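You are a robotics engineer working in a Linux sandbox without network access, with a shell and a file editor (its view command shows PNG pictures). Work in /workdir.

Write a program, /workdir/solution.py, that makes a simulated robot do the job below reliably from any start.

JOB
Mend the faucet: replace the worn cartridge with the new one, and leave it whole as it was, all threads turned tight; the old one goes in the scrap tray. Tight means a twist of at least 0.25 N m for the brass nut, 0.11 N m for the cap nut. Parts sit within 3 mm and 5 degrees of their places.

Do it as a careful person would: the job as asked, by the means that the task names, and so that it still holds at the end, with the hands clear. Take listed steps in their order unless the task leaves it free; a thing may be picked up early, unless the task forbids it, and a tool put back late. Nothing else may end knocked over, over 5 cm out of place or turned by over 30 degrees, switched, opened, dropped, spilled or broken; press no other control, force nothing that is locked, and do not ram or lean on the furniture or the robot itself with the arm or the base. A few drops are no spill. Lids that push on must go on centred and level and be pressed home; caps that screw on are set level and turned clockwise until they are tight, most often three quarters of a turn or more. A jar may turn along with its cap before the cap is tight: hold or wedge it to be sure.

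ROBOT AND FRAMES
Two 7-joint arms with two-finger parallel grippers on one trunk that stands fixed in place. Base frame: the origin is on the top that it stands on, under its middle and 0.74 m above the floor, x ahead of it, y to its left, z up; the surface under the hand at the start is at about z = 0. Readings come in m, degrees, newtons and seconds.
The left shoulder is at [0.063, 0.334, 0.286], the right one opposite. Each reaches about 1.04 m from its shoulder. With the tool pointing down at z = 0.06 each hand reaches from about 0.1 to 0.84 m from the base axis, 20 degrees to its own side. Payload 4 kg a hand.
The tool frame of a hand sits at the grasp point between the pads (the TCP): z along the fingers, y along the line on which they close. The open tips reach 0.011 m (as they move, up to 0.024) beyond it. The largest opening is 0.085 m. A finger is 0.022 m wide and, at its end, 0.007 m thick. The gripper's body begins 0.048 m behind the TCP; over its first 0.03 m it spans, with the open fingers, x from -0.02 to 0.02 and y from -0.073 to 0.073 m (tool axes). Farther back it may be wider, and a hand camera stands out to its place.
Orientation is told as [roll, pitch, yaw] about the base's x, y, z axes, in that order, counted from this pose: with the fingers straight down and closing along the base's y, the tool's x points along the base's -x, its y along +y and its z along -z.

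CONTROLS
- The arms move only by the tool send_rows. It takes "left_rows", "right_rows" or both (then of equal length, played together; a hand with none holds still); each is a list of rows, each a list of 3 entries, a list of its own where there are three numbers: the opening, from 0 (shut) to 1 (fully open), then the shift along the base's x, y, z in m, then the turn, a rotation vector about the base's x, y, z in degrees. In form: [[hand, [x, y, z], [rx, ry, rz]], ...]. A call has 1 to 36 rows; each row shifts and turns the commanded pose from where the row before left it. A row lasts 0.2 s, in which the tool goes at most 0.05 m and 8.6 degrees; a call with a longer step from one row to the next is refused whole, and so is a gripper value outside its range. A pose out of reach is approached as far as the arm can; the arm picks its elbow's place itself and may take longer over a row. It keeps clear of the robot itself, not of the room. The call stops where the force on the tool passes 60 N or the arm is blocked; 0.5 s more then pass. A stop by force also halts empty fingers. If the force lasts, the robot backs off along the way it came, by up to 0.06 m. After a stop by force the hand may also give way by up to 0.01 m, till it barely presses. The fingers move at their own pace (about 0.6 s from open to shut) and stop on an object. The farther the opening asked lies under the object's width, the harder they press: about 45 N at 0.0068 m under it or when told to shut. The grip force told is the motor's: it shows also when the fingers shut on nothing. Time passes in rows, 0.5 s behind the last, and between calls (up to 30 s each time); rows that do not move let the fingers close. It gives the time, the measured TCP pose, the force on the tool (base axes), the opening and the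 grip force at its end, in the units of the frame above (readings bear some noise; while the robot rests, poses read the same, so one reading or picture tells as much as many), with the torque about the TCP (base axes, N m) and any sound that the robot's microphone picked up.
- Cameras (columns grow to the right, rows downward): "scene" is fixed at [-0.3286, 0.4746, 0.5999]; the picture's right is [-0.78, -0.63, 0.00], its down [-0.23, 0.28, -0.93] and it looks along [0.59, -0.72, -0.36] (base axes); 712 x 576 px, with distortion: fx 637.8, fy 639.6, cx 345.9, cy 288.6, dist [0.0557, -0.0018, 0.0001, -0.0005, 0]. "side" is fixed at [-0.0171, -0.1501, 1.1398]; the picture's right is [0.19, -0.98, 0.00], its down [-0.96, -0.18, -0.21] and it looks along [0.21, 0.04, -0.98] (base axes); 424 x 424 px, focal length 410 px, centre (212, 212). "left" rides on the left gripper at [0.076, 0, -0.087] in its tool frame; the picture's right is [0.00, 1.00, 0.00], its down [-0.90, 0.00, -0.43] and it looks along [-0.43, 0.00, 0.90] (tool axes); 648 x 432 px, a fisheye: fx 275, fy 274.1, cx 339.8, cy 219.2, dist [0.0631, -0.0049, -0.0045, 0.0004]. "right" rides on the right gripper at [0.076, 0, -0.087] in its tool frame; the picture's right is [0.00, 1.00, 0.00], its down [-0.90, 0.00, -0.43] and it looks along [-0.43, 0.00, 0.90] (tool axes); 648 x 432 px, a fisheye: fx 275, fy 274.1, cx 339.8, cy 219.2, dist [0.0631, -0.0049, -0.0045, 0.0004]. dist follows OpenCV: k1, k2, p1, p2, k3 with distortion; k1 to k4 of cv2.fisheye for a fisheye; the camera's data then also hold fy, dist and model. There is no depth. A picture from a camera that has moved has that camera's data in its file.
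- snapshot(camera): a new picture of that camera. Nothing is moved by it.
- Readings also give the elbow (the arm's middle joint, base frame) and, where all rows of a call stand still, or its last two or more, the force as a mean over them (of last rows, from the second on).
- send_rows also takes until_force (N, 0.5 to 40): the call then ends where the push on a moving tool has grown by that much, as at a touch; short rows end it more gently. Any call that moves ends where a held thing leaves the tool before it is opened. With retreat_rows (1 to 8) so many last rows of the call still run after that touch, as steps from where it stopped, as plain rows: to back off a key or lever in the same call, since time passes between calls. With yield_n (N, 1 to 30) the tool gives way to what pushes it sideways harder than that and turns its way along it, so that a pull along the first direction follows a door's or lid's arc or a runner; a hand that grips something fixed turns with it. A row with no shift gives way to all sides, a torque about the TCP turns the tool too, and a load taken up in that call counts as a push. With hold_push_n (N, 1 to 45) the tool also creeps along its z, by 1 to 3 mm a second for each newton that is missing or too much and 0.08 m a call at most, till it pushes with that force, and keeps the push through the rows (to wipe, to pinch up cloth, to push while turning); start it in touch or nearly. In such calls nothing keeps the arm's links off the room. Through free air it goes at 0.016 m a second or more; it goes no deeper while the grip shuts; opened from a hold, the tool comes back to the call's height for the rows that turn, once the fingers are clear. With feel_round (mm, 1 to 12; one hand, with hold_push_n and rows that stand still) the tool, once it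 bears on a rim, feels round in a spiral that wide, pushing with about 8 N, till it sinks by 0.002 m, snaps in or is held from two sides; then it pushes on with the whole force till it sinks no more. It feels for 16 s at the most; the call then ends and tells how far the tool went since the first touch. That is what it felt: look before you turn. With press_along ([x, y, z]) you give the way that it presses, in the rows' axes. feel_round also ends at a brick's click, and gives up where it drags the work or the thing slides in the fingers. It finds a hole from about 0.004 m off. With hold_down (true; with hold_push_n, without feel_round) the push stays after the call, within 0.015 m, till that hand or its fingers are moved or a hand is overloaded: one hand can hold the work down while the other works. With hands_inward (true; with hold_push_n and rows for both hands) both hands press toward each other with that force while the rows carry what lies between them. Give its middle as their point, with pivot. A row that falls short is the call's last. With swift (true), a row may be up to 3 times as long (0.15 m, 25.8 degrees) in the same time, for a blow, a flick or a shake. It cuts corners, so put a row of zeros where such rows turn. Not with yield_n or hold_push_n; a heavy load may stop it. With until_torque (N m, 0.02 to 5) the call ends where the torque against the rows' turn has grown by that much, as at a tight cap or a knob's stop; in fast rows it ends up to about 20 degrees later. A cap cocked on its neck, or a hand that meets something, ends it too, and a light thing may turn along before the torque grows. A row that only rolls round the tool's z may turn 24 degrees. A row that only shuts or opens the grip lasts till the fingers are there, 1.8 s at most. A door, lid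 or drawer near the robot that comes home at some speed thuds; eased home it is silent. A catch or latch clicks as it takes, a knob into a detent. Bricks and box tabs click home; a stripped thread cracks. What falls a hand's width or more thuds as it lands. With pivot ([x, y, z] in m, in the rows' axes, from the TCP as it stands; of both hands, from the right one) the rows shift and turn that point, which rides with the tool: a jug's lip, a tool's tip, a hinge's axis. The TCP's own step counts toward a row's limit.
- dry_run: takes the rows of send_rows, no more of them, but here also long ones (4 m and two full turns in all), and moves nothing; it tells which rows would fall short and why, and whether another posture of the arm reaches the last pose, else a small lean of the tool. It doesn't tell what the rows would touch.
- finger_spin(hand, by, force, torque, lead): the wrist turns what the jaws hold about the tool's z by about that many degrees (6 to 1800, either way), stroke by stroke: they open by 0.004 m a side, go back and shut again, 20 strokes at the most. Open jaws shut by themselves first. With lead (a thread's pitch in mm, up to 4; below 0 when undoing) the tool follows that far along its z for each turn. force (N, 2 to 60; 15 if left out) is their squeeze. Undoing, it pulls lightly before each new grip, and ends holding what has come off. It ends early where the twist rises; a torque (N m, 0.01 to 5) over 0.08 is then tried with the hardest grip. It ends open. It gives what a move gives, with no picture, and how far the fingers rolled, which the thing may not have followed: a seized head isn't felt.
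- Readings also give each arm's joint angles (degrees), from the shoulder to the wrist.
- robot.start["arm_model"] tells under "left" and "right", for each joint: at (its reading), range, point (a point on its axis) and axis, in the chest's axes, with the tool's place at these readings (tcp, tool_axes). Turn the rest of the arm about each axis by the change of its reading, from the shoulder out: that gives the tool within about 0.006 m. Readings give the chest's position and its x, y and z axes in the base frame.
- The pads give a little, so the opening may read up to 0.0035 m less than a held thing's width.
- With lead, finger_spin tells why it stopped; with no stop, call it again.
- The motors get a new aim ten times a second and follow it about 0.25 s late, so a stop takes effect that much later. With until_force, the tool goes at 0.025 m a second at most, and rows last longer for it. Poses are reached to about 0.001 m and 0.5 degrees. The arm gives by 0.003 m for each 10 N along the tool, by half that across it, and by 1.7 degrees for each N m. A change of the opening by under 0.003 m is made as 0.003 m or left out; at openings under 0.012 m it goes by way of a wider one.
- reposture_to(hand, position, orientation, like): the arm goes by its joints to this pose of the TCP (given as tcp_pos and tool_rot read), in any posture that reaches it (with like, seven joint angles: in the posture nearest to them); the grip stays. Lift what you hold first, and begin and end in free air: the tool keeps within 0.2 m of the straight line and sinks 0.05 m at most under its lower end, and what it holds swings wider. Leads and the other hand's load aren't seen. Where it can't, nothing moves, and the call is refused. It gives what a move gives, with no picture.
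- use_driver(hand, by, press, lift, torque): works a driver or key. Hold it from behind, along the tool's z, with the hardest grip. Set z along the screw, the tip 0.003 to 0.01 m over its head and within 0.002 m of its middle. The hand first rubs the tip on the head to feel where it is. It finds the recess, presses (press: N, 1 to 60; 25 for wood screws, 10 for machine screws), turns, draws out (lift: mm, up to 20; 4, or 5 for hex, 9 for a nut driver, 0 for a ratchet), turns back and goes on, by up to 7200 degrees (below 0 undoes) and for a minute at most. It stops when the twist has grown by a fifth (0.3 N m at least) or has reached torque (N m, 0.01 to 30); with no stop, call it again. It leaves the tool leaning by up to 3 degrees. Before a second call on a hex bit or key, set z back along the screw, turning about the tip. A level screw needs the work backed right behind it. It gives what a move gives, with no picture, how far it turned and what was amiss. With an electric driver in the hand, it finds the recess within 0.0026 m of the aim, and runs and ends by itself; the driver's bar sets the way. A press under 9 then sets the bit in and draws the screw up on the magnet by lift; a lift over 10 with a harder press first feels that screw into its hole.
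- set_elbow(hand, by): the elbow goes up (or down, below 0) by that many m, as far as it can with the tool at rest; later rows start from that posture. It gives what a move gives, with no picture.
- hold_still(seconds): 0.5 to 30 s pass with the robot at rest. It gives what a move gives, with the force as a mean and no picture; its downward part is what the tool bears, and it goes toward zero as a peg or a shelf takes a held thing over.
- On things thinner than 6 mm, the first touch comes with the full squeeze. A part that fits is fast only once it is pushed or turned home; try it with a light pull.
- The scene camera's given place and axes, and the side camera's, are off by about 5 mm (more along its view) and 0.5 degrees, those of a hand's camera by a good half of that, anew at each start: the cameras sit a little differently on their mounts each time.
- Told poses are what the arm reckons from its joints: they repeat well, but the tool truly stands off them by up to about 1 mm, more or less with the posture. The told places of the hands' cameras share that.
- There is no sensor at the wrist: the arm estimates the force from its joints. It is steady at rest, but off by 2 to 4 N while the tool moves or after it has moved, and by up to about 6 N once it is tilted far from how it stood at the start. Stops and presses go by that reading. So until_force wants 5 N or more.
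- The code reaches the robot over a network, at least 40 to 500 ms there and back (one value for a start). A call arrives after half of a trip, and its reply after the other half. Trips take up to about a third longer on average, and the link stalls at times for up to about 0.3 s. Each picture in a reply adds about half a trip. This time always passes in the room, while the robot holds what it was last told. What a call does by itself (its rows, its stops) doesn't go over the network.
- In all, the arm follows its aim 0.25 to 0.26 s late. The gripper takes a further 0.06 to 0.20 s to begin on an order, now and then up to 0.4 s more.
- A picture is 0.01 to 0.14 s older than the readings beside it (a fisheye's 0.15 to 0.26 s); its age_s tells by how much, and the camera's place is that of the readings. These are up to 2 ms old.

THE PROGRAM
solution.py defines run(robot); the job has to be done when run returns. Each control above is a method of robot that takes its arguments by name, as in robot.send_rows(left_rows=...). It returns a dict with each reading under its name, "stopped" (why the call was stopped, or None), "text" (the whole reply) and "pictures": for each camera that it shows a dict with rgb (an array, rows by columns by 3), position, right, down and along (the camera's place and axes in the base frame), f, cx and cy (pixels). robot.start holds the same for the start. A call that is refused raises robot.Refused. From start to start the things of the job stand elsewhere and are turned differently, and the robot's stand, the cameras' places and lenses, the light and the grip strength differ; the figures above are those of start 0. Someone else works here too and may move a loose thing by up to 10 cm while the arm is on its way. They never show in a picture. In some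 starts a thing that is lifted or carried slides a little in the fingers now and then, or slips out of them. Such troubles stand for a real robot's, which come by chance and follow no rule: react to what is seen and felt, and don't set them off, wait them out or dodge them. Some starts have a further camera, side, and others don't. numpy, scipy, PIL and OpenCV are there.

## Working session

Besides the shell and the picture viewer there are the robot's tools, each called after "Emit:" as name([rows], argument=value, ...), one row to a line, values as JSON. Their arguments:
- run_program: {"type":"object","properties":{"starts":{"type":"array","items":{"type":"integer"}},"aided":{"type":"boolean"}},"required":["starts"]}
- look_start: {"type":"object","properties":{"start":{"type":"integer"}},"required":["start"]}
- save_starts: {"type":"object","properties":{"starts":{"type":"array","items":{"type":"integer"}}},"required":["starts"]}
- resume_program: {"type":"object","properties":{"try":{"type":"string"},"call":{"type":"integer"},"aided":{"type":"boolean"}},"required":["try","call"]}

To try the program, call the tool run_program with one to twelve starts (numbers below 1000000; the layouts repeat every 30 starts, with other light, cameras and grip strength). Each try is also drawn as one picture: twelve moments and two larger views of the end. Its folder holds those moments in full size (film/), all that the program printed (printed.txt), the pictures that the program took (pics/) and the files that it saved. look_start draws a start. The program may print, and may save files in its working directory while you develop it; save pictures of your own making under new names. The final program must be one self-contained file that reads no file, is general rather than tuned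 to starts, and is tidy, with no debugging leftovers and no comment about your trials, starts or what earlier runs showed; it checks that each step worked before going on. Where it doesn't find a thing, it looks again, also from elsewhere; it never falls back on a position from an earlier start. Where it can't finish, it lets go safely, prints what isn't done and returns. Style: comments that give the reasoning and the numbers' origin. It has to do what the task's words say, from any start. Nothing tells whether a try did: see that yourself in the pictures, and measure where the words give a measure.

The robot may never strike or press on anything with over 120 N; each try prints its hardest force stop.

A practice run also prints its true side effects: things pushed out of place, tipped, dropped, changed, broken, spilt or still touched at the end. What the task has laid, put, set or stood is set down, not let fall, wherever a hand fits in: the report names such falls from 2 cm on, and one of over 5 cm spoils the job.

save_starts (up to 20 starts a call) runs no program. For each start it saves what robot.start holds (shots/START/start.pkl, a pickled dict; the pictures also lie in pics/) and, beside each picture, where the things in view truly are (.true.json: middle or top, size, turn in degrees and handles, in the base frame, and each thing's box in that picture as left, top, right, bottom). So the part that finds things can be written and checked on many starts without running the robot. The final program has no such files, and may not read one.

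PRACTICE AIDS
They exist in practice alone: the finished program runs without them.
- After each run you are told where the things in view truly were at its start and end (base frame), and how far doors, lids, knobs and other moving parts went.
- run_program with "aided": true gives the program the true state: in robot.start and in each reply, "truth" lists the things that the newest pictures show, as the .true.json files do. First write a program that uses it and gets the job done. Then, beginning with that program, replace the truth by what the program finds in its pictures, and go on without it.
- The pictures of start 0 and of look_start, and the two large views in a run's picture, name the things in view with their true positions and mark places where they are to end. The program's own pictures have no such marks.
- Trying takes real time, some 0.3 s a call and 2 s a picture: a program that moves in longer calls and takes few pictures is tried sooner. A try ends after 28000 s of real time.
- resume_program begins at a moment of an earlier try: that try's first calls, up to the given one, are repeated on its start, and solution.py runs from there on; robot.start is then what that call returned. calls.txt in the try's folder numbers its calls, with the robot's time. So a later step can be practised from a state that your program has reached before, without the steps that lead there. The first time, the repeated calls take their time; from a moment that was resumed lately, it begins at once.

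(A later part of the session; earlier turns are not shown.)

```bash
cd /workdir; sed -n 1,300p src/50_job.py
```

```text
# ---------------------------------------------------------------------------
# The job
# ---------------------------------------------------------------------------

TRAVEL = 0.245  # at this height of the TCP, fingers and load pass over the faucet, ...
OVERHEAD = 0.36  # ... at this one over the leaflet too
LOOKOUT = 0.33  # empty fingers pass over everything
STROKE = 286.0  # the wrist's roll, with 30 degrees to spare at each end


def all_round(pose):
    return [spun(pose, yaw, pose[:3, 3]) for yaw in range(0, 360, 15)]


def alike(part, pose):
    """The poses at which a part looks the same."""
    return all_round(pose) if part.is_round(pose) else [pose]


class Job:
    def __init__(self, robot):
        self.robot = robot
        self.arm, self.idle_arm = Arm(robot, "right"), Arm(robot, "left")
        self.eye = Eye(self.arm)
        self.bench = None
        self.part = self.held = None  # what was last gripped, and its pose in the tool's frame
        self.undone = set()  # the nuts that have been off their threads

    # ----- Getting about -----

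    def cost(self, pose, blocks, gap, load=np.empty((0, 4))):
        """How awkward a pose of the tool is; 1 or more if the arm can't take it."""
        posture = self.arm.posture(pose)
        if posture is None or distances(MAST, np.linspace(*posture[1], 6)).min() < 0.055:  # the forearm's radius
            return 1.0
        if headroom(pose, gap) < -0.003:
            return 1.0
        return self.bench.crowding(blocks, carried(pose, hand_balls(gap)), carried(pose, load))

    def straight_above(self, pose):
        """The fingers-down pose over a pose, at the height for travel."""
        return self.arm.rolled(at_height(pose, TRAVEL)[:3, 3], self.arm.roll_of(pose))

    def easiest(self, part, places, held):
        """The least cost, and the tool's pose for it, of having the part in hand at one of the places."""
        arm, inverse, gap = self.arm, np.linalg.inv(held), part.width + 0.022
        at_faucet = self.bench.on_faucet(places[0])
        blocks, load, roll_now = self.bench.blocks(part, at_faucet), carried(held, part.balls), arm.roll_of(arm.aim)
        best = (1.0, None)
        for pose in (place @ inverse for place in places):
            roll = arm.roll_of(pose)
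            if (-90 if part.pitch and at_faucet else -150) <= roll <= 150:  # a nut needs room for its first turn
                cost = 0.0003 * angle_between(pose[:3, 2], -UP) + 0.00001 * abs(roll - roll_now)
                if cost < best[0]:
                    cost += self.cost(pose, blocks, gap, load)
                if cost < best[0] and self.cost(at_height(pose, TRAVEL), blocks, gap) < 1:
                    best = (cost, pose)
        return best

    def travel(self, goal):
        """Rises, crosses the bench and stops above the goal, at the height for travel."""
        arm = self.arm
        arm.rise(TRAVEL, step=0.03)
        arm.keep_elbow_up()
        part = self.part if arm.holding else None
        blocks = self.bench.blocks(part, at_faucet=True)
        load = carried(self.held, part.balls) if part else np.empty((0, 4))

        def in_front(pose):  # of the arms' columns and the mast
            return shifted(pose, [max(0.26 - pose[0, 3], 0), 0, 0])

        def cost(route):
            rows = [pose for a, b in zip([arm.aim] + route, route) for pose in arm.path(a, b)]
            return 0.001 * len(route) + sum(self.cost(pose, blocks, arm.gap, load) + 0.0002 for pose in rows)

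        end = at_height(goal, max(goal[2, 3], TRAVEL))
        routes = [[end], [in_front(arm.aim), in_front(end), end],
                  [self.straight_above(arm.aim), self.straight_above(end), end]]
        routes += [[at_height(pose, OVERHEAD) for pose in [arm.aim] + route] + [end] for route in routes]
        for pose in min(routes, key=cost):
            if not np.allclose(pose, arm.aim, atol=0.002):
                arm.move(pose)

    # ----- Looking -----

    def lookouts(self):
        """Rounds of poses from which the camera sees the whole bench, each round from another side."""
        sides = (-0.45, -0.15, 0.12) if self.arm.aim[1, 3] < -0.15 else (0.12, -0.15, -0.45)
        return [[tool_pose([0.33, y, LOOKOUT], 180) for y in sides],
                [self.arm.rolled([0.3, y - 0.05, LOOKOUT], 90) for y in sides[::-1]],
                [self.arm.rolled([0.42, y - 0.05, LOOKOUT], -90) for y in sides]]

    def look_from(self, pose):
        self.arm.move(pose)
        return self.eye.look()

    def make_ready(self):
        """Puts the left hand out of the way and the right elbow up."""
        for arm, position in ((self.idle_arm, [0.3, 0.44, 0.45]), (self.arm, [0.33, self.arm.aim[1, 3], 0.4])):
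            arm.nudge(np.clip(0.4 - arm.aim[2, 3], 0, Arm.STEP))  # a change of posture can dip by 0.05 m
            goal = arm.rolled(position, 0)
            try:
                arm.unfold(goal)
            except self.robot.Refused:
                arm.move(goal)

    def survey(self):
        """Finds faucet, tray and new cartridge, and calibrates the camera on the faucet."""
        arm, views, faucet = self.arm, [], None
        self.make_ready()
        for poses in self.lookouts():
            arm.rise(LOOKOUT)
            views += [self.look_from(pose) for pose in poses]
            if faucet is None:
                faucet = self.measure_faucet(views)
            tray, blue = find_tray(views), find_blue(views)
            if not any(found is None for found in (faucet, tray, blue)):
                break
        else:
            raise Trouble("the faucet, the tray or the new cartridge was not found")
        self.bench = Bench(faucet, [block(frame(arm.shoulder), 0.6, 0.05),
                                    block(frame(self.idle_arm.shoulder), 2.0, 0.06),
                                    block(self.idle_arm.aim, 2.0, 0.08)])
        self.bench.tray, self.bench.places[NEW] = tray, blue
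        self.bench.note(*views)

    def measure_faucet(self, views):
        """The faucet's exact frame, or None; the views that this takes are added to the list."""
        guess, _ = find_faucet(views)
        views.append(self.look_from(self.arm.rolled(at_height(guess, LOOKOUT)[:3, 3], 60)))
        faucet, score = find_faucet(views)
        if score < 0.08 or level_distance(faucet, guess) > 0.03:
            return None
        for z, roll in ((0.235, 135), (0.235, 45), (0.235, -45), (0.235, -135), (LOOKOUT, -120)):
            views.append(self.look_from(self.arm.rolled(at_height(faucet, z)[:3, 3], roll)))
        return calibrate(views[-6:], faucet)

    def spots_round(self, view, part, point, within, refuted=()):
        """The points within that distance of a point where a part could rest, three pixels apart."""
        point = point * [1, 1, 0]
        return self.bench.supports(part, point + grid((within, within), 3 * view.pixel_at(point)).reshape(-1, 3), refuted)

    def sight(self, part, place, within):
        """Looks from here for a part that lies as it did at a place, within that distance; its pose or None."""
        view = self.eye.look()
        points = self.spots_round(view, part, placed(place, part.waist), within)
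        pose, score = find_loose([view], part, part.lies_like(place), points)
        return pose if score > 0.5 else None

    def examine(self, part, point):
        """Looks closely from two sides at what is near a point; the part's pose if it is that, or None."""
        blocks, views = self.bench.blocks(part), []
        lowest = point[2] + max(part.height, part.width) + 0.02
        for rolls in ((-120, -90, -60, -30), (30, 60, 90, 120)):
            pose = min((self.lookout_over(point, roll, z) for roll in rolls for z in np.linspace(lowest, TRAVEL, 4)),
                       key=lambda pose: self.cost(pose, blocks, WIDEST) + 0.1 * pose[2, 3])
            self.travel(pose)
            views.append(self.look_from(pose))
        pose, score = find_loose(views, part, part.lies, self.spots_round(views[0], part, point, 0.03))
        return pose if score > 0.45 else None

    def seen_on_faucet(self, part):
        """Where on the faucet a part is, or None."""
        self.travel(self.grasp_at(part, self.bench.home(part)))
        pose, score = find_on_faucet(self.eye.look(), part, self.bench.faucet)
        return pose if score > 0.55 else None  # the rings of what lies under it score up to 0.5

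    def search(self, part, last):
        """Looks for a part that is not where it should be, first near where it last was, then all over the bench."""
        bench, refuted = self.bench, []
        self.arm.set_gap(WIDEST)
        if level_distance(last, bench.faucet) < 0.05:
            place = self.seen_on_faucet(part)
            if place is not None:
                return place
        nearby = [self.lookout_over(last[:3, 3], roll, LOOKOUT) for roll in (0, 90)]
        for lookout in nearby + sum(self.lookouts(), []):
            self.travel(lookout)
            view = self.eye.look()
            points = self.spots_round(view, part, lookout[:3, 3], 0.3, refuted)
            for level in np.unique(points[:, 2]):  # the plain bench first: the slab's pattern can mislead
                guess, score = find_loose([view], part, part.lies, points[points[:, 2] == level])
                if score > 0.4:
                    place = self.examine(part, placed(guess, part.waist))
                    if place is not None:
                        return place
                    refuted.append(placed(guess, part.waist))
        if level_distance(last, bench.faucet) < 0.05:  # chrome on chrome is hard to see; the grip will tell
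            return shifted(bench.home(part), part.rest * UP)
        raise Trouble("it is nowhere to be seen")

    def lookout_over(self, point, roll, z):
        """A pose above a point, or as near to that as the upright hand can go."""
        offset = (point - self.arm.shoulder) * [1, 1, 0]
        x, y, _ = self.arm.shoulder + unit(offset) * np.clip(np.linalg.norm(offset), 0.24, 0.58)
        return self.arm.rolled([max(x, 0.18), y, z], roll)

    # ----- Taking hold -----

    def grasp_at(self, part, place, roll=0.0):
        """The upright pose for a part on the faucet; the camera stands over the lever's handle."""
        if part is LEVER:
            return place @ part.grasp(180)
        return self.arm.rolled(placed(place, part.grasp(0)[:3, 3]), roll)

    def plan(self, part, places, targets):
        """The tool's pose, and the part's in its frame, for the easiest way from one of the places to a target.

        If no one grasp serves at both ends, it is the easiest at the places.
        """
        # The camera sees most of a lever from over its handle.
        yaws = {180: 0, 0: 0.002, 150: 0.004, 210: 0.004, 30: 0.006, -30: 0.006} if part is LEVER else {0: 0}
        best = (2.0, None, None)
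        for tilt in sorted(range(-32, 33, 8), key=abs):
            for yaw, extra in yaws.items():
                held = np.linalg.inv(part.grasp(yaw, tilt))
                cost, grasp = self.easiest(part, places, held)
                if grasp is not None and cost + extra < best[0]:
                    cost += extra + self.easiest(part, targets, held)[0]
                    best = min(best, (cost, grasp, held), key=lambda entry: entry[0])
        if best[1] is None:
            raise OutOfReach("the hand can't get at it")
        return best[1:]

    def close_on(self, part, grasp, held, width=None):
        """Comes down round the part from just above it and grips it."""
        if self.arm.lower(grasp, force=10, step=0.005) and self.arm.pose[2, 3] > grasp[2, 3] + 0.002:
            raise Lost("the fingers came down on something")
        self.arm.grip(width or part.width)
        self.part, self.held = part, held

    def hover(self, part, place, grasp):
        """The grasp's pose, raised till the fingertips clear the part."""
        top = max(z + radius for _, _, z, radius in carried(place, part.balls))
        return at_height(grasp, top + 0.01 + tip_reach(0))

    def take(self, part, targets):
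        """Takes a part from wherever it is, upright and in a grasp that suits the targets."""
        arm, bench = self.arm, self.bench
        for _ in range(8):
            place = bench.places[part]
            if bench.on_faucet(place):
                return self.take_off(part, targets)
            if place[2, 2] < 0.5:
                self.turn_over(part)
                continue
            grasp, held = self.plan(part, alike(part, place), targets)
            arm.gap = min(part.width + 0.02, WIDEST)
            self.travel(grasp)
            seen = self.sight(part, place, 0.12)
            bench.places[part] = self.search(part, place) if seen is None else seen
            if seen is None or level_distance(seen, place) > 0.02:
                continue
            bench.note(self.eye.view)
            grasp, held = self.plan(part, alike(part, seen), targets)
            self.travel(grasp)
            arm.move(self.hover(part, seen, grasp), step=0.03)
            near = self.sight(part, seen, 0.02)
            bench.places[part] = self.search(part, seen) if near is None else near
            if near is None or level_distance(near, seen) > 0.008:
                continue  # it was moved meanwhile
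            grasp = near @ np.linalg.inv(seen) @ grasp
            arm.move(self.hover(part, near, grasp))
            return self.close_on(part, grasp, held)
        raise Trouble("it does not stay upright where it was seen")

    def plan_turn(self, part, place):
        """For a fallen part: the width to grip, the tool's pose for that and the one in which it is let go.

        Near the bench the hand tilts by some 60 degrees either way. So a part
        may have to be let go leaning, to tip upright by itself, or be laid on
        its side first; one that is hemmed in is just moved into the open.
        """
        spot = self.bench.free_spot(part, self.arm.shoulder)[:3, 3]
        topples = np.degrees(np.arctan2(2 * part.radius, part.height))
        hinge = unit(np.cross(place[2, :3] + [0.01, 0, 0], UP))  # round which it has fallen, in its own frame
        ends = [turned(lean * hinge) for lean in range(10, int(topples) - 5, 10)] + part.lies
        across, width = place[:3, 1], 2 * part.radius
        if abs(across[2]) > 0.5:  # a lever on its side: only the hub's faces are free
            across, width = place[:3, 2], part.height
        waist = placed(place, part.waist)
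        room = min(part.resting(place[:3, :3])[2, 3] + place[2, :3] @ part.waist - 0.002, 0.012)
        best = (1.0, None, None)
        for yaw in bearing(across) + np.array([-90, 90]):
            for tilt in range(-54, 67, 12):
                grasp = pinching(waist, room, width, yaw, tilt)
                held = np.linalg.inv(grasp) @ place
                taking, grasp = self.easiest(part, alike(part, place), held)
                if grasp is None or headroom(grasp, width + 0.02) < 0.002:
                    continue
                for end in (shifted(part.resting(rotation), spot) for rotation in ends):
                    fall = max(0.002 - min(headroom(end @ np.linalg.inv(held), width + g) for g in (0, 0.02)), 0)
                    cost = taking + 0.001 * angle_between(end[:3, 2], UP) + 2 * fall
                    if fall < 0.019 and cost < best[0]:
                        leaving, goal = self.easiest(part, all_round(shifted(end, fall * UP)), held)
                        best = min(best, (cost + leaving, grasp, goal), key=lambda entry: entry[0])
        if best[1] is None:
            raise OutOfReach("the hand can't get at it as it lies")
```

```bash
cd /workdir; sed -n 300,600p src/50_job.py
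```

```text
            raise OutOfReach("the hand can't get at it as it lies")
        return width, *best[1:]

    def turn_over(self, part):
        """Brings a fallen part upright, or nearer to that, and finds it again."""
        arm, place = self.arm, self.bench.places[part]
        width, grasp, goal = self.plan_turn(part, place)
        arm.gap = width + 0.02
        self.travel(grasp)
        arm.move(shifted(grasp, 0.05 * UP), step=0.03)
        self.close_on(part, grasp, np.linalg.inv(grasp) @ place, width)
        self.travel(goal)
        arm.move(shifted(goal, 0.04 * UP), step=0.03)
        arm.lower(goal, step=0.004)
        arm.set_gap(width + 0.02)
        arm.move(arm.aim @ frame([0, 0, -0.05]), step=0.01)
        self.bench.places[part] = self.search(part, goal)

    def take_off(self, part, targets):
        """Unscrews or pulls a part off the faucet."""
        arm, place = self.arm, self.bench.places[part]
        if part in (WORN, NEW):
            grasp, held = self.plan(part, all_round(place), targets)
        else:
            grasp = self.grasp_at(part, place, -STROKE / 2 if part.pitch else 0.0)
            held = np.linalg.inv(grasp) @ place
        arm.gap = part.width + 0.02
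        self.travel(grasp)
        self.close_on(part, grasp, held)
        if part.pitch:
            self.unscrew(part)
        arm.move(shifted(arm.aim, 0.02 * UP), step=0.004)  # a push fit lets go at up to 40 N, 13 mm of the arm's give

    # ----- Threads -----

    def regrip(self, part, undone, roll, squeeze=0.014):
        """Lets go of a nut that is so many degrees from its seat, rolls the wrist and takes hold again."""
        place = shifted(self.bench.home(part), part.pitch * np.clip(undone, 0, THREAD) / 360 * UP)
        grasp = self.grasp_at(part, place, roll)
        self.arm.set_gap(part.width + 0.012)
        self.arm.move(grasp)
        self.arm.keep_elbow_up()
        self.arm.grip(part.width, squeeze)
        self.held = np.linalg.inv(grasp) @ place

    def comes_off(self):
        """Pulls lightly, with the 18 N of 6 mm of the arm's give; tells whether the part followed."""
        z = self.arm.pose[2, 3]
        for _ in range(2):
            self.arm.nudge(0.003)
            if self.arm.pose[2, 3] > z + 0.002:
                return True
        self.arm.nudge(-0.006)
        return False

    def unscrew(self, part):
        for stroke in range(1, 9):
            self.arm.twist(STROKE, self.bench.faucet[:3, 3], part.pitch * STROKE / 360)
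            if (stroke * STROKE > THREAD or part in self.undone) and self.comes_off():
                self.undone.add(part)
                return
            self.regrip(part, stroke * STROKE, -STROKE / 2)
        raise Trouble("it does not come off its thread")

    def screw_on(self, part):
        """Turns a nut that rests on its thread till it is tight.

        The arm's torque reading wanders by 0.1 N m, too much to stop on. So
        the last of the thread goes in small steps, and the readings beyond the
        seat are held against those before it. The pads slip at 0.3 N m on the cap and 0.9 on the brass nut,
        which is over the twist needed and spares the thread.
        """
        arm, axis = self.arm, self.bench.faucet[:3, 3]
        # The grip grows to its full force over 6.8 mm, once the pads have given by 2 mm. This asks for 40 N.
        squeeze = 0.002 + 0.0068 * 40 / max(arm.read("grasp_force"), 20)
        arm.nudge(-0.001)
        done, twists = 45.0, []
        arm.twist(-done, axis, -part.pitch * done / 360)  # once it bites, the hand may let go and stand upright
        while done < THREAD + 450:
            self.regrip(part, THREAD - done, STROKE / 2, squeeze)
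            left = STROKE
            while left > 10:
                angle = min(left, max(THREAD - 75 - done, 15))
                arm.twist(-angle, axis, -part.pitch * angle / 360 * (done < THREAD))
                done, left = done + angle, left - angle
                if done >= THREAD - 75:
                    twists.append(arm.read("torque")[2])
                if done >= THREAD + 45 and np.mean(twists[-4:]) - np.mean(twists[:4]) > max(part.tight, 0.2):
                    return
        raise Trouble("it does not get tight")

    # ----- Setting down -----

    def carry(self, targets):
        """Takes the part in hand to above the easiest target; returns the tool's pose that sets it there."""
        part = self.part
        _, goal = self.easiest(part, targets, self.held)
        if goal is None:
            raise Trouble("it can't be set there as it is held")
        target = goal @ self.held
        self.travel(goal)
        held, share = find_in_hand(self.eye.look(), part, self.held)
        if share > 0.35:  # else the touch has to do
            self.held = held
        return target @ np.linalg.inv(self.held)

    def put_down(self, goal):
        """Sets the part in hand on the bench or in the tray, lets go and sees that it stands."""
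        arm, part = self.arm, self.part
        arm.move(shifted(goal, 0.04 * UP), step=0.03)  # over anything flat that was put there meanwhile
        arm.lower(shifted(goal, -0.006 * UP), step=0.004)
        if arm.pose[2, 3] > goal[2, 3] + 0.01:
            self.bench.obstacles.append(block(frame((goal @ self.held)[:3, 3]), 0.04, 0.02))
            raise Trouble("something is in its way")
        place = self.bench.places[part] = goal @ self.held
        arm.set_gap(part.width + 0.02)
        arm.move(self.hover(part, place, goal), step=0.02)
        seen = self.sight(part, place, 0.02)
        if seen is not None:
            self.bench.places[part] = seen

    def spots(self, part, lie=UPRIGHT):
        return all_round(self.bench.free_spot(part, self.arm.shoulder) @ part.resting(lie))

    def tray_spots(self):
        offsets = [(0, 0), (0.03, 0.022), (0.03, -0.022), (-0.03, 0.022), (-0.03, -0.022)]
        return [pose for x, y in offsets for pose in all_round(self.bench.tray @ frame([x, y, TRAY_FLOOR]))]

    def tray_has_moved(self):
        """Looks for the tray anew, from here or else from elsewhere."""
        views, before = [self.eye.look()], self.bench.tray
        for lookout in [None] + sum(self.lookouts(), []):
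            if lookout is not None:
                self.travel(at_height(lookout, OVERHEAD))
                views.append(self.eye.look())
            tray = find_tray(views)
            if tray is not None:
                self.bench.tray = tray
                return len(views) > 1 or level_distance(tray, before) > 0.012
        raise Trouble("the tray is nowhere to be seen")

    def set_on(self, part):
        """Lowers the part in hand on to the faucet till it rests where it is pressed or turned home."""
        arm, home = self.arm, self.bench.home(part)
        for _ in range(3):
            goal = self.carry(alike(part, home))
            resting = goal[2, 3] + part.rest
            arm.move(shifted(goal, (part.snag + 0.006 - part.seat) * UP), step=0.02)
            arm.sounds.clear()
            for _ in range(3):
                arm.lower(shifted(at_height(arm.aim, goal[2, 3]), -0.004 * UP), step=0.004)
                if arm.pose[2, 3] < resting + 0.002:
                    return
                arm.feel()
                if arm.pose[2, 3] < resting + 0.003:
                    return
        arm.rise(TRAVEL, step=0.01)
        raise Trouble("it does not go on")

    def lever_turn(self):
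        """By how many degrees the lever on the faucet is turned from its place."""
        home = self.bench.home(LEVER)
        pose, share = find_on_faucet(self.eye.look(), LEVER, self.bench.faucet)
        if share < 0.35:
            raise Lost("the lever is not to be seen on the faucet")
        return wrapped(bearing(pose[:, 0]) - bearing(home[:, 0]))

    def press_home(self, part):
        """Lets go of lever or dome and presses on its top with the fingertips till it snaps in."""
        arm, place = self.arm, shifted(self.bench.home(part), part.rest * UP)
        grasp = self.grasp_at(part, place, arm.roll_of(arm.aim))
        touch = at_height(grasp, place[2, 3] + part.height + tip_reach(part.press_gap))
        above = shifted(touch, 0.008 * UP)
        for _ in range(3):
            arm.set_gap(part.width + 0.016)
            arm.rise(above[2, 3], step=0.02)
            arm.move(above)
            turn = self.lever_turn() if part is LEVER else 0.0
            if abs(turn) < 2:
                break
            self.close_on(part, grasp, np.linalg.inv(grasp) @ place)
            arm.twist(-turn, place[:3, 3])
        arm.set_gap(part.press_gap)
        arm.lower(shifted(touch, -0.004 * UP))
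        for _ in range(9):  # 9 N a step; push fits take up to 45 N and the arm stops at 60
            if any("snap" in sound for sound in arm.sounds) or arm.push > 50:
                break
            arm.nudge(-0.003 if arm.push < 40 else -0.0015)
        arm.move(above, step=0.01)
        if not any("snap" in sound for sound in arm.sounds):
            raise Trouble("it did not snap in")
        if part is LEVER and abs(self.lever_turn()) > 3.5:
            raise Trouble("it points the wrong way")

    # ----- The steps -----

    def remove(self, part):
        if self.bench.on_faucet(self.bench.places[part]):
            self.take(part, self.spots(part))
            self.put_down(self.carry(self.spots(part)))

    def is_scrapped(self, part):
        return self.bench.in_tray(carried(self.bench.places[part], part.balls)[:, :3]).all()

    def scrap(self, part):
        """Stands a part in the tray; one that has fallen in is set down anew if there is room to take it."""
        try:
            self.take(part, self.tray_spots())
        except OutOfReach:
            if self.is_scrapped(part):
                return
            raise
        goal = self.carry(self.tray_spots())
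        for _ in range(3):
            if not self.tray_has_moved():
                break
            goal = self.carry(self.tray_spots())
        self.put_down(goal)
        self.arm.rise(TRAVEL)
        self.tray_has_moved()
        if not self.is_scrapped(part):
            raise Trouble("it is not in the tray")

    def fit(self, part):
        arm, home = self.arm, self.bench.home(part)
        self.take(part, alike(part, home))
        self.set_on(part)
        self.bench.places[part] = home
        if part.pitch:
            self.screw_on(part)
        elif part.press_gap:
            self.press_home(part)
        arm.set_gap(part.width + 0.016)
        arm.rise(TRAVEL, step=0.03)

    def let_go(self):
        """Empties the hand: a part in the air is set down on the bench, one on the faucet stays there."""
        arm = self.arm
        if arm.holding:
            part, place = self.part, arm.pose @ self.held
            if self.bench.on_faucet(place) and place[2, 3] < part.seat + part.rest + 0.004:
                self.bench.places[part] = place
            else:
                self.put_down(self.carry(self.spots(part, self.bench.places[part][:3, :3])))  # as it was taken
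        arm.set_gap(arm.read("opening") + 0.02)
        arm.rise(TRAVEL, step=0.02)

    def persist(self, step, part):
        """Does a step; after a mishap it finds the part again and starts the step anew."""
        mishap = lost_at = None
        for _ in range(6):
            try:
                if mishap:
                    self.let_go()
                if lost_at is not None:
                    self.bench.places[part], lost_at = self.search(part, lost_at), None
                return step(part)
            except Trouble as trouble:
                print(f"{part.name}: {trouble}")
                mishap = trouble
                if isinstance(trouble, Lost):
                    lost_at = self.arm.pose
        raise mishap


def run(robot):
    job = Job(robot)
    steps = [("take off", job.remove, part) for part in (CAP, LEVER, DOME, NUT)]
    steps += [("scrap", job.scrap, WORN)]
    steps += [("fit", job.fit, part) for part in (NEW, NUT, DOME, LEVER, CAP)]
    try:
        job.survey()
        while steps:
            job.persist(*steps[0][1:])
            steps.pop(0)
        print("The faucet is mended.")
    except (Trouble, robot.Refused) as trouble:
        print(f"Gave up: {trouble}. Not done: " + ", ".join(f"{verb} the {part.name}" for verb, _, part in steps) + ".")
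    try:
        job.let_go()
        job.arm.rise(LOOKOUT)
    except (Trouble, robot.Refused) as trouble:
        print(f"The hand could not be cleared: {trouble}.")
```

```bash
cd /workdir; cat dev/tail.py dev/drop2.py dev/build.sh; echo ------; cat dev/v1.py; echo -----; cat dev/t_reg.py; ls runs | tail -20
```

```text
# ======== debug tail ========
import pickle, time, traceback, builtins, os
LOG=open('log.txt','w'); SHOTS=[]; TRUTH={}; NOTES=[]; DEPTH=[0]; CUR=[None]
TN={CAP:'cap nut',LEVER:'faucet lever',DOME:'trim dome',NUT:'brass nut',WORN:'worn cartridge',NEW:'new cartridge'}
def log(*a): builtins.print(' '*DEPTH[0]+' '.join(map(str,a)),file=LOG,flush=True)
def print(*a): log('PRINT',*a); NOTES.append(' '.join(map(str,a))[:110])
def mm(v): return np.round(np.asarray(v)*1000,1).tolist()
def tr(r):
    for t in r.get('truth') or []: TRUTH[t['name']]=t
def tstr(part):
    t=TRUTH.get(TN[part]); return '' if not t else 'TRUE %s yaw %s tilt %s z %s'%(t['centre'][:2],t['yaw'],t['tilt'],t['foot_top_z'])
def pstr(p): return None if p is None else '%s yaw %.1f tilt %.1f'%(mm(p[:3,3]),bearing(p[:,0]),angle_between(p[:3,2],UP))
_n=Arm._note
def _note(s,r):
    h=s.side; e=(np.array(r[h+'_tcp_pos'])-s.aim[:3,3]); tr(r)
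    st=(r['stopped'] or '').replace('the force on the tool changed by as much as was asked','TOUCH').split('; the commanded')[0].replace('stopped in row ','r').replace(' (right hand)','')
    log('t',r['t'],mm(r[h+'_tcp_pos']),'e',mm(e),r[h+'_tool_rot'],'F',r[h+'_wrist_force'],'Tz',r[h+'_torque'][2],'op',r[h+'_opening'],'g',r[h+'_grasp_force'],'j',np.round(r[h+'_joint angles']).astype(int).tolist(),st,*[l for l in r['text'].splitlines() if 'heard' in l or 'short' in l])
    return _n(s,r)
Arm._note=_note
_snap=None
_look=Eye.look
def look(s):
    v=_look(s); p=v.lens
    SHOTS.append(dict(pic=dict(p,rgb=cv2.imencode('.png',p['rgb'])[1]),tool=v.tool,gap=v.gap,mount=v.mount,truth=list(TRUTH.values()),part=CUR[0] and CUR[0].name,t=s.arm.reply['t']))
    log('SHOT',len(SHOTS)-1); return v
Eye.look=look
def wrap(owner,name,after=None):
    f=owner[name] if isinstance(owner,dict) else getattr(owner,name)
    def g(*a,**k):
        parts=[x for x in a if isinstance(x,Part)]
        if parts: CUR[0]=parts[0]
        if not after: log(name.upper(),*[p.name for p in parts])
        DEPTH[0]+=1; t0=time.time()
        try: r=f(*a,**k)
        finally: DEPTH[0]-=1
        if after: log(name,*after(r,*a),'(%.1fs)'%(time.time()-t0))
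        return r
    if isinstance(owner,dict): owner[name]=g
    else: setattr(owner,name,g)
for n in 'survey search take take_off unscrew screw_on carry put_down set_on press_home remove scrap fit let_go close_on examine turn_over'.split(): wrap(Job,n)
wrap(Arm,'feel')
G=globals()
wrap(G,'find_faucet',lambda r,*a:(pstr(r[0]),'score %.2f'%r[1],tstr(CAP)))
wrap(G,'calibrate',lambda r,*a:(pstr(r),tstr(CAP)))
wrap(G,'find_tray',lambda r,*a:(pstr(r),[TRUTH.get('scrap tray',{}).get(k) for k in ('centre','yaw')]))
wrap(G,'find_blue',lambda r,*a:(pstr(r),tstr(NEW)))
wrap(G,'find_on_faucet',lambda r,v,p,*a:(p.name,pstr(r[0]),'share %.2f'%r[1],tstr(p)))
wrap(G,'find_in_hand',lambda r,v,p,h:(p.name,'d',mm(placed(r[0],p.pinch*UP)-placed(h,p.pinch*UP)),np.round(turn_between(h,r[0]),1).tolist(),'share %.2f'%r[1],pstr(v.tool@r[0]),tstr(p)))
wrap(G,'find_loose',lambda r,v,p,l,pts:(p.name,pstr(r[0]),'share %.2f'%r[1],tstr(p),'views %d lies %d pts %d'%(len(v),len(l),len(pts))))
wrap(Job,'plan_turn',lambda r,s,p,pl:(p.name,'w',r[0],'tilts %.0f %.0f'%tuple(angle_between(q[:3,2],-UP) for q in r[1:]),'end',pstr(r[2]@np.linalg.inv(r[1])@pl)))
wrap(Job,'plan',lambda r,s,p,*a:(p.name,'tilt %.0f roll %.0f'%(angle_between(r[0][:3,2],-UP),s.arm.roll_of(r[0]))))
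JOBS=[]; _init=Job.__init__
def init(s,robot): _init(s,robot); JOBS.append(s)
Job.__init__=init
class Spy:
    def __init__(s,r): s._r=r
    def __getattr__(s,n): return getattr(s._r,n)
    def snapshot(s,**k):
        r=s._r.snapshot(**k); tr(r); return r
_run=run
def run(robot):
    t0=time.time(); tr(robot.start)
    try: _run(Spy(robot))
    except Exception as e: log(traceback.format_exc()); NOTES.append('CRASH '+repr(e))
    j=JOBS[0]; pickle.dump(SHOTS,open('shots.pkl','wb'))
    if j.bench: cv2.imwrite('map.png',np.clip(j.bench.to_strange*2000+60*(j.bench.to_strange>0),0,255).astype(np.uint8))
    for p in TN: log('END',p.name,tstr(p))
    builtins.print('t=%.0f wall=%.0f'%(j.arm.reply['t'],time.time()-t0),' | '.join(NOTES))

# ======== forced drops in the normal job ========
BUDGET={CAP:2,LEVER:2,DOME:2,NUT:2,WORN:1,NEW:1}; STOP_AFTER=6; RNG=np.random.default_rng(1); STATE=dict(turning=False,carry=False)
_play0=Arm._play
def _play(s,poses,**o):
    job=JOBS[0] if JOBS else None
    if s.holding and STATE['carry'] and not o and len(poses)>3 and BUDGET[job.part]>0 and not STATE['turning'] and RNG.random()<0.6:
        k=int(RNG.integers(1,len(poses)-1))
        if level_distance(poses[k],job.bench.faucet)>0.012 or RNG.random()<0.15:
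            BUDGET[job.part]-=1; part=poses[:k+5][:36]; g=s.gap/WIDEST; w=(s.holding+0.008)/WIDEST
            rows=[[w if k<=i<k+3 else g,(q-p)[:3,3].tolist(),turn_between(p,q).tolist()] for i,(p,q) in enumerate(zip([s.aim]+part,part))]
            log('DROP',job.part.name,mm(poses[k][:3,3]))
            s.robot.send_rows(right_rows=rows); r=s.robot.send_rows(right_rows=[[w,[0,0,0],[0,0,0]]]); r=s.robot.send_rows(right_rows=[[g,[0,0,0],[0,0,0]]]*4)
            s.reply=r; s.aim=s.pose; s._note(r)
    return _play0(s,poses,**o)
Arm._play=_play
def flag(name,key):
    f=getattr(Job,name)
    def g(s,*a,**k):
        STATE[key]=True
        try: return f(s,*a,**k)
        finally: STATE[key]=False
    setattr(Job,name,g)
flag('turn_over','turning'); flag('carry','carry')
_search=Job.search
def search(s,part,last):
    r=_search(s,part,last); t=TRUTH.get(TN[part],{})
    NOTES.append('%s>%.0f(%s)'%(part.name[:3],angle_between(r[:3,2],UP),t.get('tilt'))); return r
Job.search=search
_pr=print
def print(*a):
    if 'slipped' in a[0]: log('PRINT',*a); NOTES.append('/')
    else: _pr(*a)
def _run(robot):
    global RNG
    job=Job(robot); job.survey(); RNG=np.random.default_rng(int(abs(job.bench.faucet[0,3])*1e7))
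    steps=[(job.remove,p) for p in (CAP,LEVER,DOME,NUT)]+[(job.scrap,WORN)]+[(job.fit,p) for p in (NEW,NUT,DOME,LEVER,CAP)]
    for step,part in steps[:STOP_AFTER]:
        try: job.persist(step,part)
        except Trouble as e:
            NOTES.append('FAILED '+part.name); job.let_go()
            if job.bench.on_faucet(job.bench.places[part]): job.bench.places[part]=frame([2,2,0])
    job.let_go()
cd /workdir; cat src/*.py $1 > solution.py; python -m py_compile solution.py && wc -l solution.py
------
import sys,time,glob; sys.path.insert(0,'/workdir/dev')
from sh import *
for f in sorted(glob.glob('/workdir/src/[0-4]*.py')): exec(compile(open(f).read(),f,'exec'))
np.set_printoptions(precision=2,suppress=True,linewidth=170)
def mk(s,mount=None): return View(s['pic'],s['tool'],s['gap'],s['mount'] if mount is None else mount)
def truth(s,name):
    for t in s['truth'] or []:
        if t['name']==name: return t
def crop(view,entries,size=70,sc=4,centre=None,gain=1):
    pts=[view.project(placed(pose,shape.edges(view,pose)[0])) for shape,pose in entries]
    c=np.round(np.vstack(pts).mean(0) if centre is None else centre).astype(int)
    M=np.array([[sc,0,(size-c[0])*sc],[0,sc,(size-c[1])*sc]],float)
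    im=np.clip(cv2.warpAffine(view.rgb,M,(int(2*size*sc),int(2*size*sc)),flags=cv2.INTER_CUBIC)*gain,0,255).astype(np.uint8)
    for P in pts:
        for p in P: cv2.circle(im,tuple(np.round((M@[*p,1])*8).astype(int)),6,(255,0,255),-1,cv2.LINE_AA,3)
    return im
import re,ast
TNS={'cap nut':CAP,'lever':LEVER,'dome':DOME,'brass nut':NUT,'worn cartridge':WORN,'new cartridge':NEW}
def drops(runs):
    """(run, part name, truth dict, [shot indices])"""
    out=[]
    for d in runs:
        L=open(f'/workdir/runs/{d}/log.txt').read().splitlines(); last=None
        for i,l in enumerate(L):
            s=l.strip()
            if s.startswith('SHOT'): last=int(s.split()[1])
            if s.startswith('DROP'):
                name=re.match(r'DROP (.*?) \d',s)[1]; t=ast.literal_eval(s[s.index('{'):]); ks=[last]
                for m in L[i+1:]:
                    m=m.strip()
                    if m.startswith('SHOT'): ks.append(int(m.split()[1]))
                    if m.startswith('TAKE') or len(ks)>=3: break
                out.append((d,name,t,ks))
    return out
R15=[f'015_start{n}' for n in (0,2,3,5,7,8,9,11,12,13,17,19)]
-----
exec(open('/workdir/dev/v1.py').read())
from multiprocessing import Pool
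def num(s): return [float(x) for x in re.findall(r'-?\d+\.?\d*',s)]
def pts(v,c,within,z=0): return grid((within,within),3*v.pixel_at(c)).reshape(-1,3)+[c[0],c[1],z]
def one(d):
    S=load(d); out=[]; L=[l.strip() for l in open(f'/workdir/runs/{d}/log.txt')]; k=None; fa=None
    rng=np.random.default_rng(0)
    for i,s in enumerate(L):
        if s.startswith('SHOT'): k=int(s.split()[1])
        if s.startswith('calibrate') and 'None' not in s: n=num(s); fa=frame(np.array(n[:3])/1e3,turned(n[3]*UP))
        m=re.match(r'(find_standing|find_in_hand|find_on_faucet) (.*?) (\[|d )',s)
        if not m or 'TRUE' not in s or m[1][5:] not in sys.argv[1:]: continue
        part=TNS[m[2]]; n=num(s); v=mk(S[k]); t0=time.time()
        if m[1]=='find_standing':
            c=np.array(n[:3])/1e3; old=n[5]; tc=np.array(n[6:8])
            if old<0.4 or np.linalg.norm(c[:2]-tc)>0.05 or c[2]>0.01: continue
            P=pts(v,c+[*rng.uniform(-0.006,0.006,2),0],0.02,0.004*(n[10]>0.003))
            p,sc=find_loose([v],part,part.lies_like(np.eye(4)),P); dt=time.time()-t0
            q,sq=find_loose([v],part,[l for l in part.lies if l[2,2]<0.5],P)
            err=99 if p is None else np.linalg.norm(placed(p,[0.0375*(part is LEVER),0,part.height/2])[:2]-tc)*1e3
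            dold=99 if p is None else np.linalg.norm(p[:2,3]-c[:2])*1e3
            out.append(('stand '+('far ' if v.tool[2,3]>0.2 else 'near'),part.name,d,k,old,sc,sq,err,dold,dt))
        if m[1]=='find_in_hand':
            pos=np.array(n[7:10])/1e3; yaw=n[10]
            res=np.linalg.inv(v.tool)@frame(pos,turned(yaw*UP))
            tilt=round(angle_between(v.tool[:3,2],-UP)/8)*8
            cands=[np.linalg.inv(part.grasp(y,t)) for y in ((0,180) if part is LEVER else (0,)) for t in (tilt,-tilt)]
            held=min(cands,key=lambda h:angle_between(h[:3,2],res[:3,2])+(part is LEVER)*angle_between(h[:3,0],res[:3,0]))
            p,sc=find_in_hand(v,part,held); w=v.tool@p
            out.append(('hand',part.name,d,k,n[6],sc,0,(w[2,3]-n[16])*1e3,np.linalg.norm(w[:3,3]-pos)*1e3,time.time()-t0))
        if m[1]=='find_on_faucet':
            p,sc=find_on_faucet(v,part,fa)
            out.append(('faucet',part.name,d,k,n[5],sc,0,wrapped(bearing(p[:,0])-n[8]-180),wrapped(bearing(p[:,0])-n[3]),time.time()-t0))
    return out
if __name__=='__main__':
    runs=sorted(os.path.basename(d) for d in glob.glob('/workdir/runs/01[24]_start*')) if (os:=__import__('os')) else 0
    R=sum(Pool(2).map(one,runs),[]); pickle.dump(R,open('/workdir/tmp/reg.pkl','wb'))
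    for key in sorted({r[:2] for r in R}):
        A=[r for r in R if r[:2]==key]; a=np.array([r[4:] for r in A])
        print('%-10s %-14s n%3d old %.2f-%.2f new %.2f/%.2f/%.2f other max %.2f margin min %.2f med %.2f | err mean %.1f sd %.1f max %.1f dold max %.1f t %.1f'%(*key,len(A),a[:,0].min(),np.median(a[:,0]),a[:,1].min(),np.median(a[:,1]),a[:,1].max(),a[:,2].max(),(a[:,1]-a[:,2]).min(),np.median(a[:,1]-a[:,2]),a[:,3].mean(),a[:,3].std(),abs(a[:,3]).max(),abs(a[:,4]).max(),a[:,5].mean()))
        for r in A:
            if abs(r[8])>2 or r[5]<0.42: print('       ',r[2],r[3],np.round(r[4:],2))
015_start19
015_start2
015_start3
015_start5
015_start7
015_start8
015_start9
016_start90
016_start91
016_start92
016_start93
016_start94
016_start95
016_start96
016_start97
016_start98
016_start99
017_start7
018_start2
018_start7
```

```bash
cd /workdir; cp bak/solution_016.py solution.py; cat dev/t_lie2.py dev/t_lie3.py dev/t_lie4.py
```

```text
exec(open('/workdir/dev/v1.py').read())
from multiprocessing import Pool
import pickle
D=drops(R15)
def feats(V,part,p):
    o=[]
    for v in V:
        P,W=part.shape.edges(v,p)
        here=v.project(placed(p,P)); n=unit((v.project(placed(p,P+1e-4*W))-here)[:,::-1]*[1,-1])
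        off,clear=v.edge_offsets(here,n,1.5)
        o.append(np.c_[P,v.edge_fit(placed(p,P),W@p[:3,:3].T,FINE),off,clear])
    return o
def one(d):
    S=load(d); out=[]
    for dd,n,t,ks in D:
        if dd!=d or len(ks)<3 or t['centre'][2]<0: continue
        part=TNS[n]; c=np.array(t['centre']); lvl=0.004 if abs(c[2]-0.021)<0.0015 else 0
        V=[mk(S[k]) for k in ks[1:]]
        if max(np.linalg.norm(v.tool[:2,3]-c[:2]) for v in V)>0.2: continue
        pts=(grid((0.06,0.06),0.0035)+[c[0]+0.007,c[1]-0.005,lvl]).reshape(-1,3)
        t0=time.time(); F=find_loose(V,part,pts); dt=time.time()-t0
        C=[]
        for p,s in F:
            mid=placed(p,[0.0375*(part is LEVER),0,part.height/2]); err=np.linalg.norm(mid[:2]-c[:2])*1e3
            C.append(dict(p=p,s=s,err=err,tilt=angle_between(p[:3,2],UP),f=feats(V,part,p)))
        out.append(dict(n=n,d=d,t=t,ks=ks,C=C,dt=dt))
    return out
if __name__=='__main__':
    R=sorted(sum(Pool(2).map(one,R15),[]),key=lambda r:(r['n'],r['t']['tilt']))
    pickle.dump(R,open('/workdir/tmp/lie.pkl','wb'))
import pickle,numpy as np
R=pickle.load(open('/workdir/tmp/lie.pkl','rb'))
def sc(f,kind):
    o=[]
    for a in f:
        fit,off,clear=a[:,3:].T; found=clear*(abs(off)<0.8)
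        x={'found':found,'fit':fit,'prod':found*np.clip(fit,0,1),'fit3':np.clip(fit,0,1)**3,'prod3':found*np.clip(fit,0,1)**3,'mean':(found+fit)/2,'soft':clear*np.clip(fit,0,1)*np.exp(-(off/1.2)**2),'cf':clear*fit}[kind]
        o.append(x.sum()/max(len(x),10))
    return np.mean(o)
for name in sorted({r['n'] for r in R}):
  print(name,'t %.1f'%np.mean([r['dt'] for r in R if r['n']==name]),[r['t']['tilt'] for r in R if r['n']==name and r['t']['tilt'] not in(21,142)])
  for kind in ('found','fit','prod','mean','soft','cf'):
    o=[]
    for r in R:
        if r['n']!=name or r['t']['tilt'] in (21,142): continue
        good=[sc(c['f'],kind) for c in r['C'] if abs(c['tilt']-r['t']['tilt'])<15 and c['err']<4]
        bad=[sc(c['f'],kind) for c in r['C'] if not(abs(c['tilt']-r['t']['tilt'])<15 and c['err']<8)]
        o.append('%2.0f/%2.0f'%(100*max(good or [0]),100*max(bad or [0])))
    print('  %-6s'%kind,' '.join(o))
exec(open('/workdir/dev/v1.py').read())
R=pickle.load(open('/workdir/tmp/lie.pkl','rb')); ims=[]; lab=[]
for r in R:
    part=TNS[r['n']]
    if (part is CAP and r['t']['tilt']>0) or (part is DOME and r['t']['tilt']==0 and r['d'][9:] in('0','19','5')):
        S=load(r['d']); V=[mk(S[k]) for k in r['ks'][1:]]
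        c=max([c for c in r['C'] if abs(c['tilt']-r['t']['tilt'])<15],key=lambda c:c['s'])
        for v in V:
            sz=20 if part is CAP else 32
            ims.append(crop(v,[(part.shape,c['p'])],size=sz,sc=128/sz,gain=1.5 if part is CAP else 1)); lab.append('%s %d %.2f'%(r['d'][9:],r['t']['tilt'],c['s']))
sheet(ims,'/workdir/tmp/a.png',6,1,lab)
```

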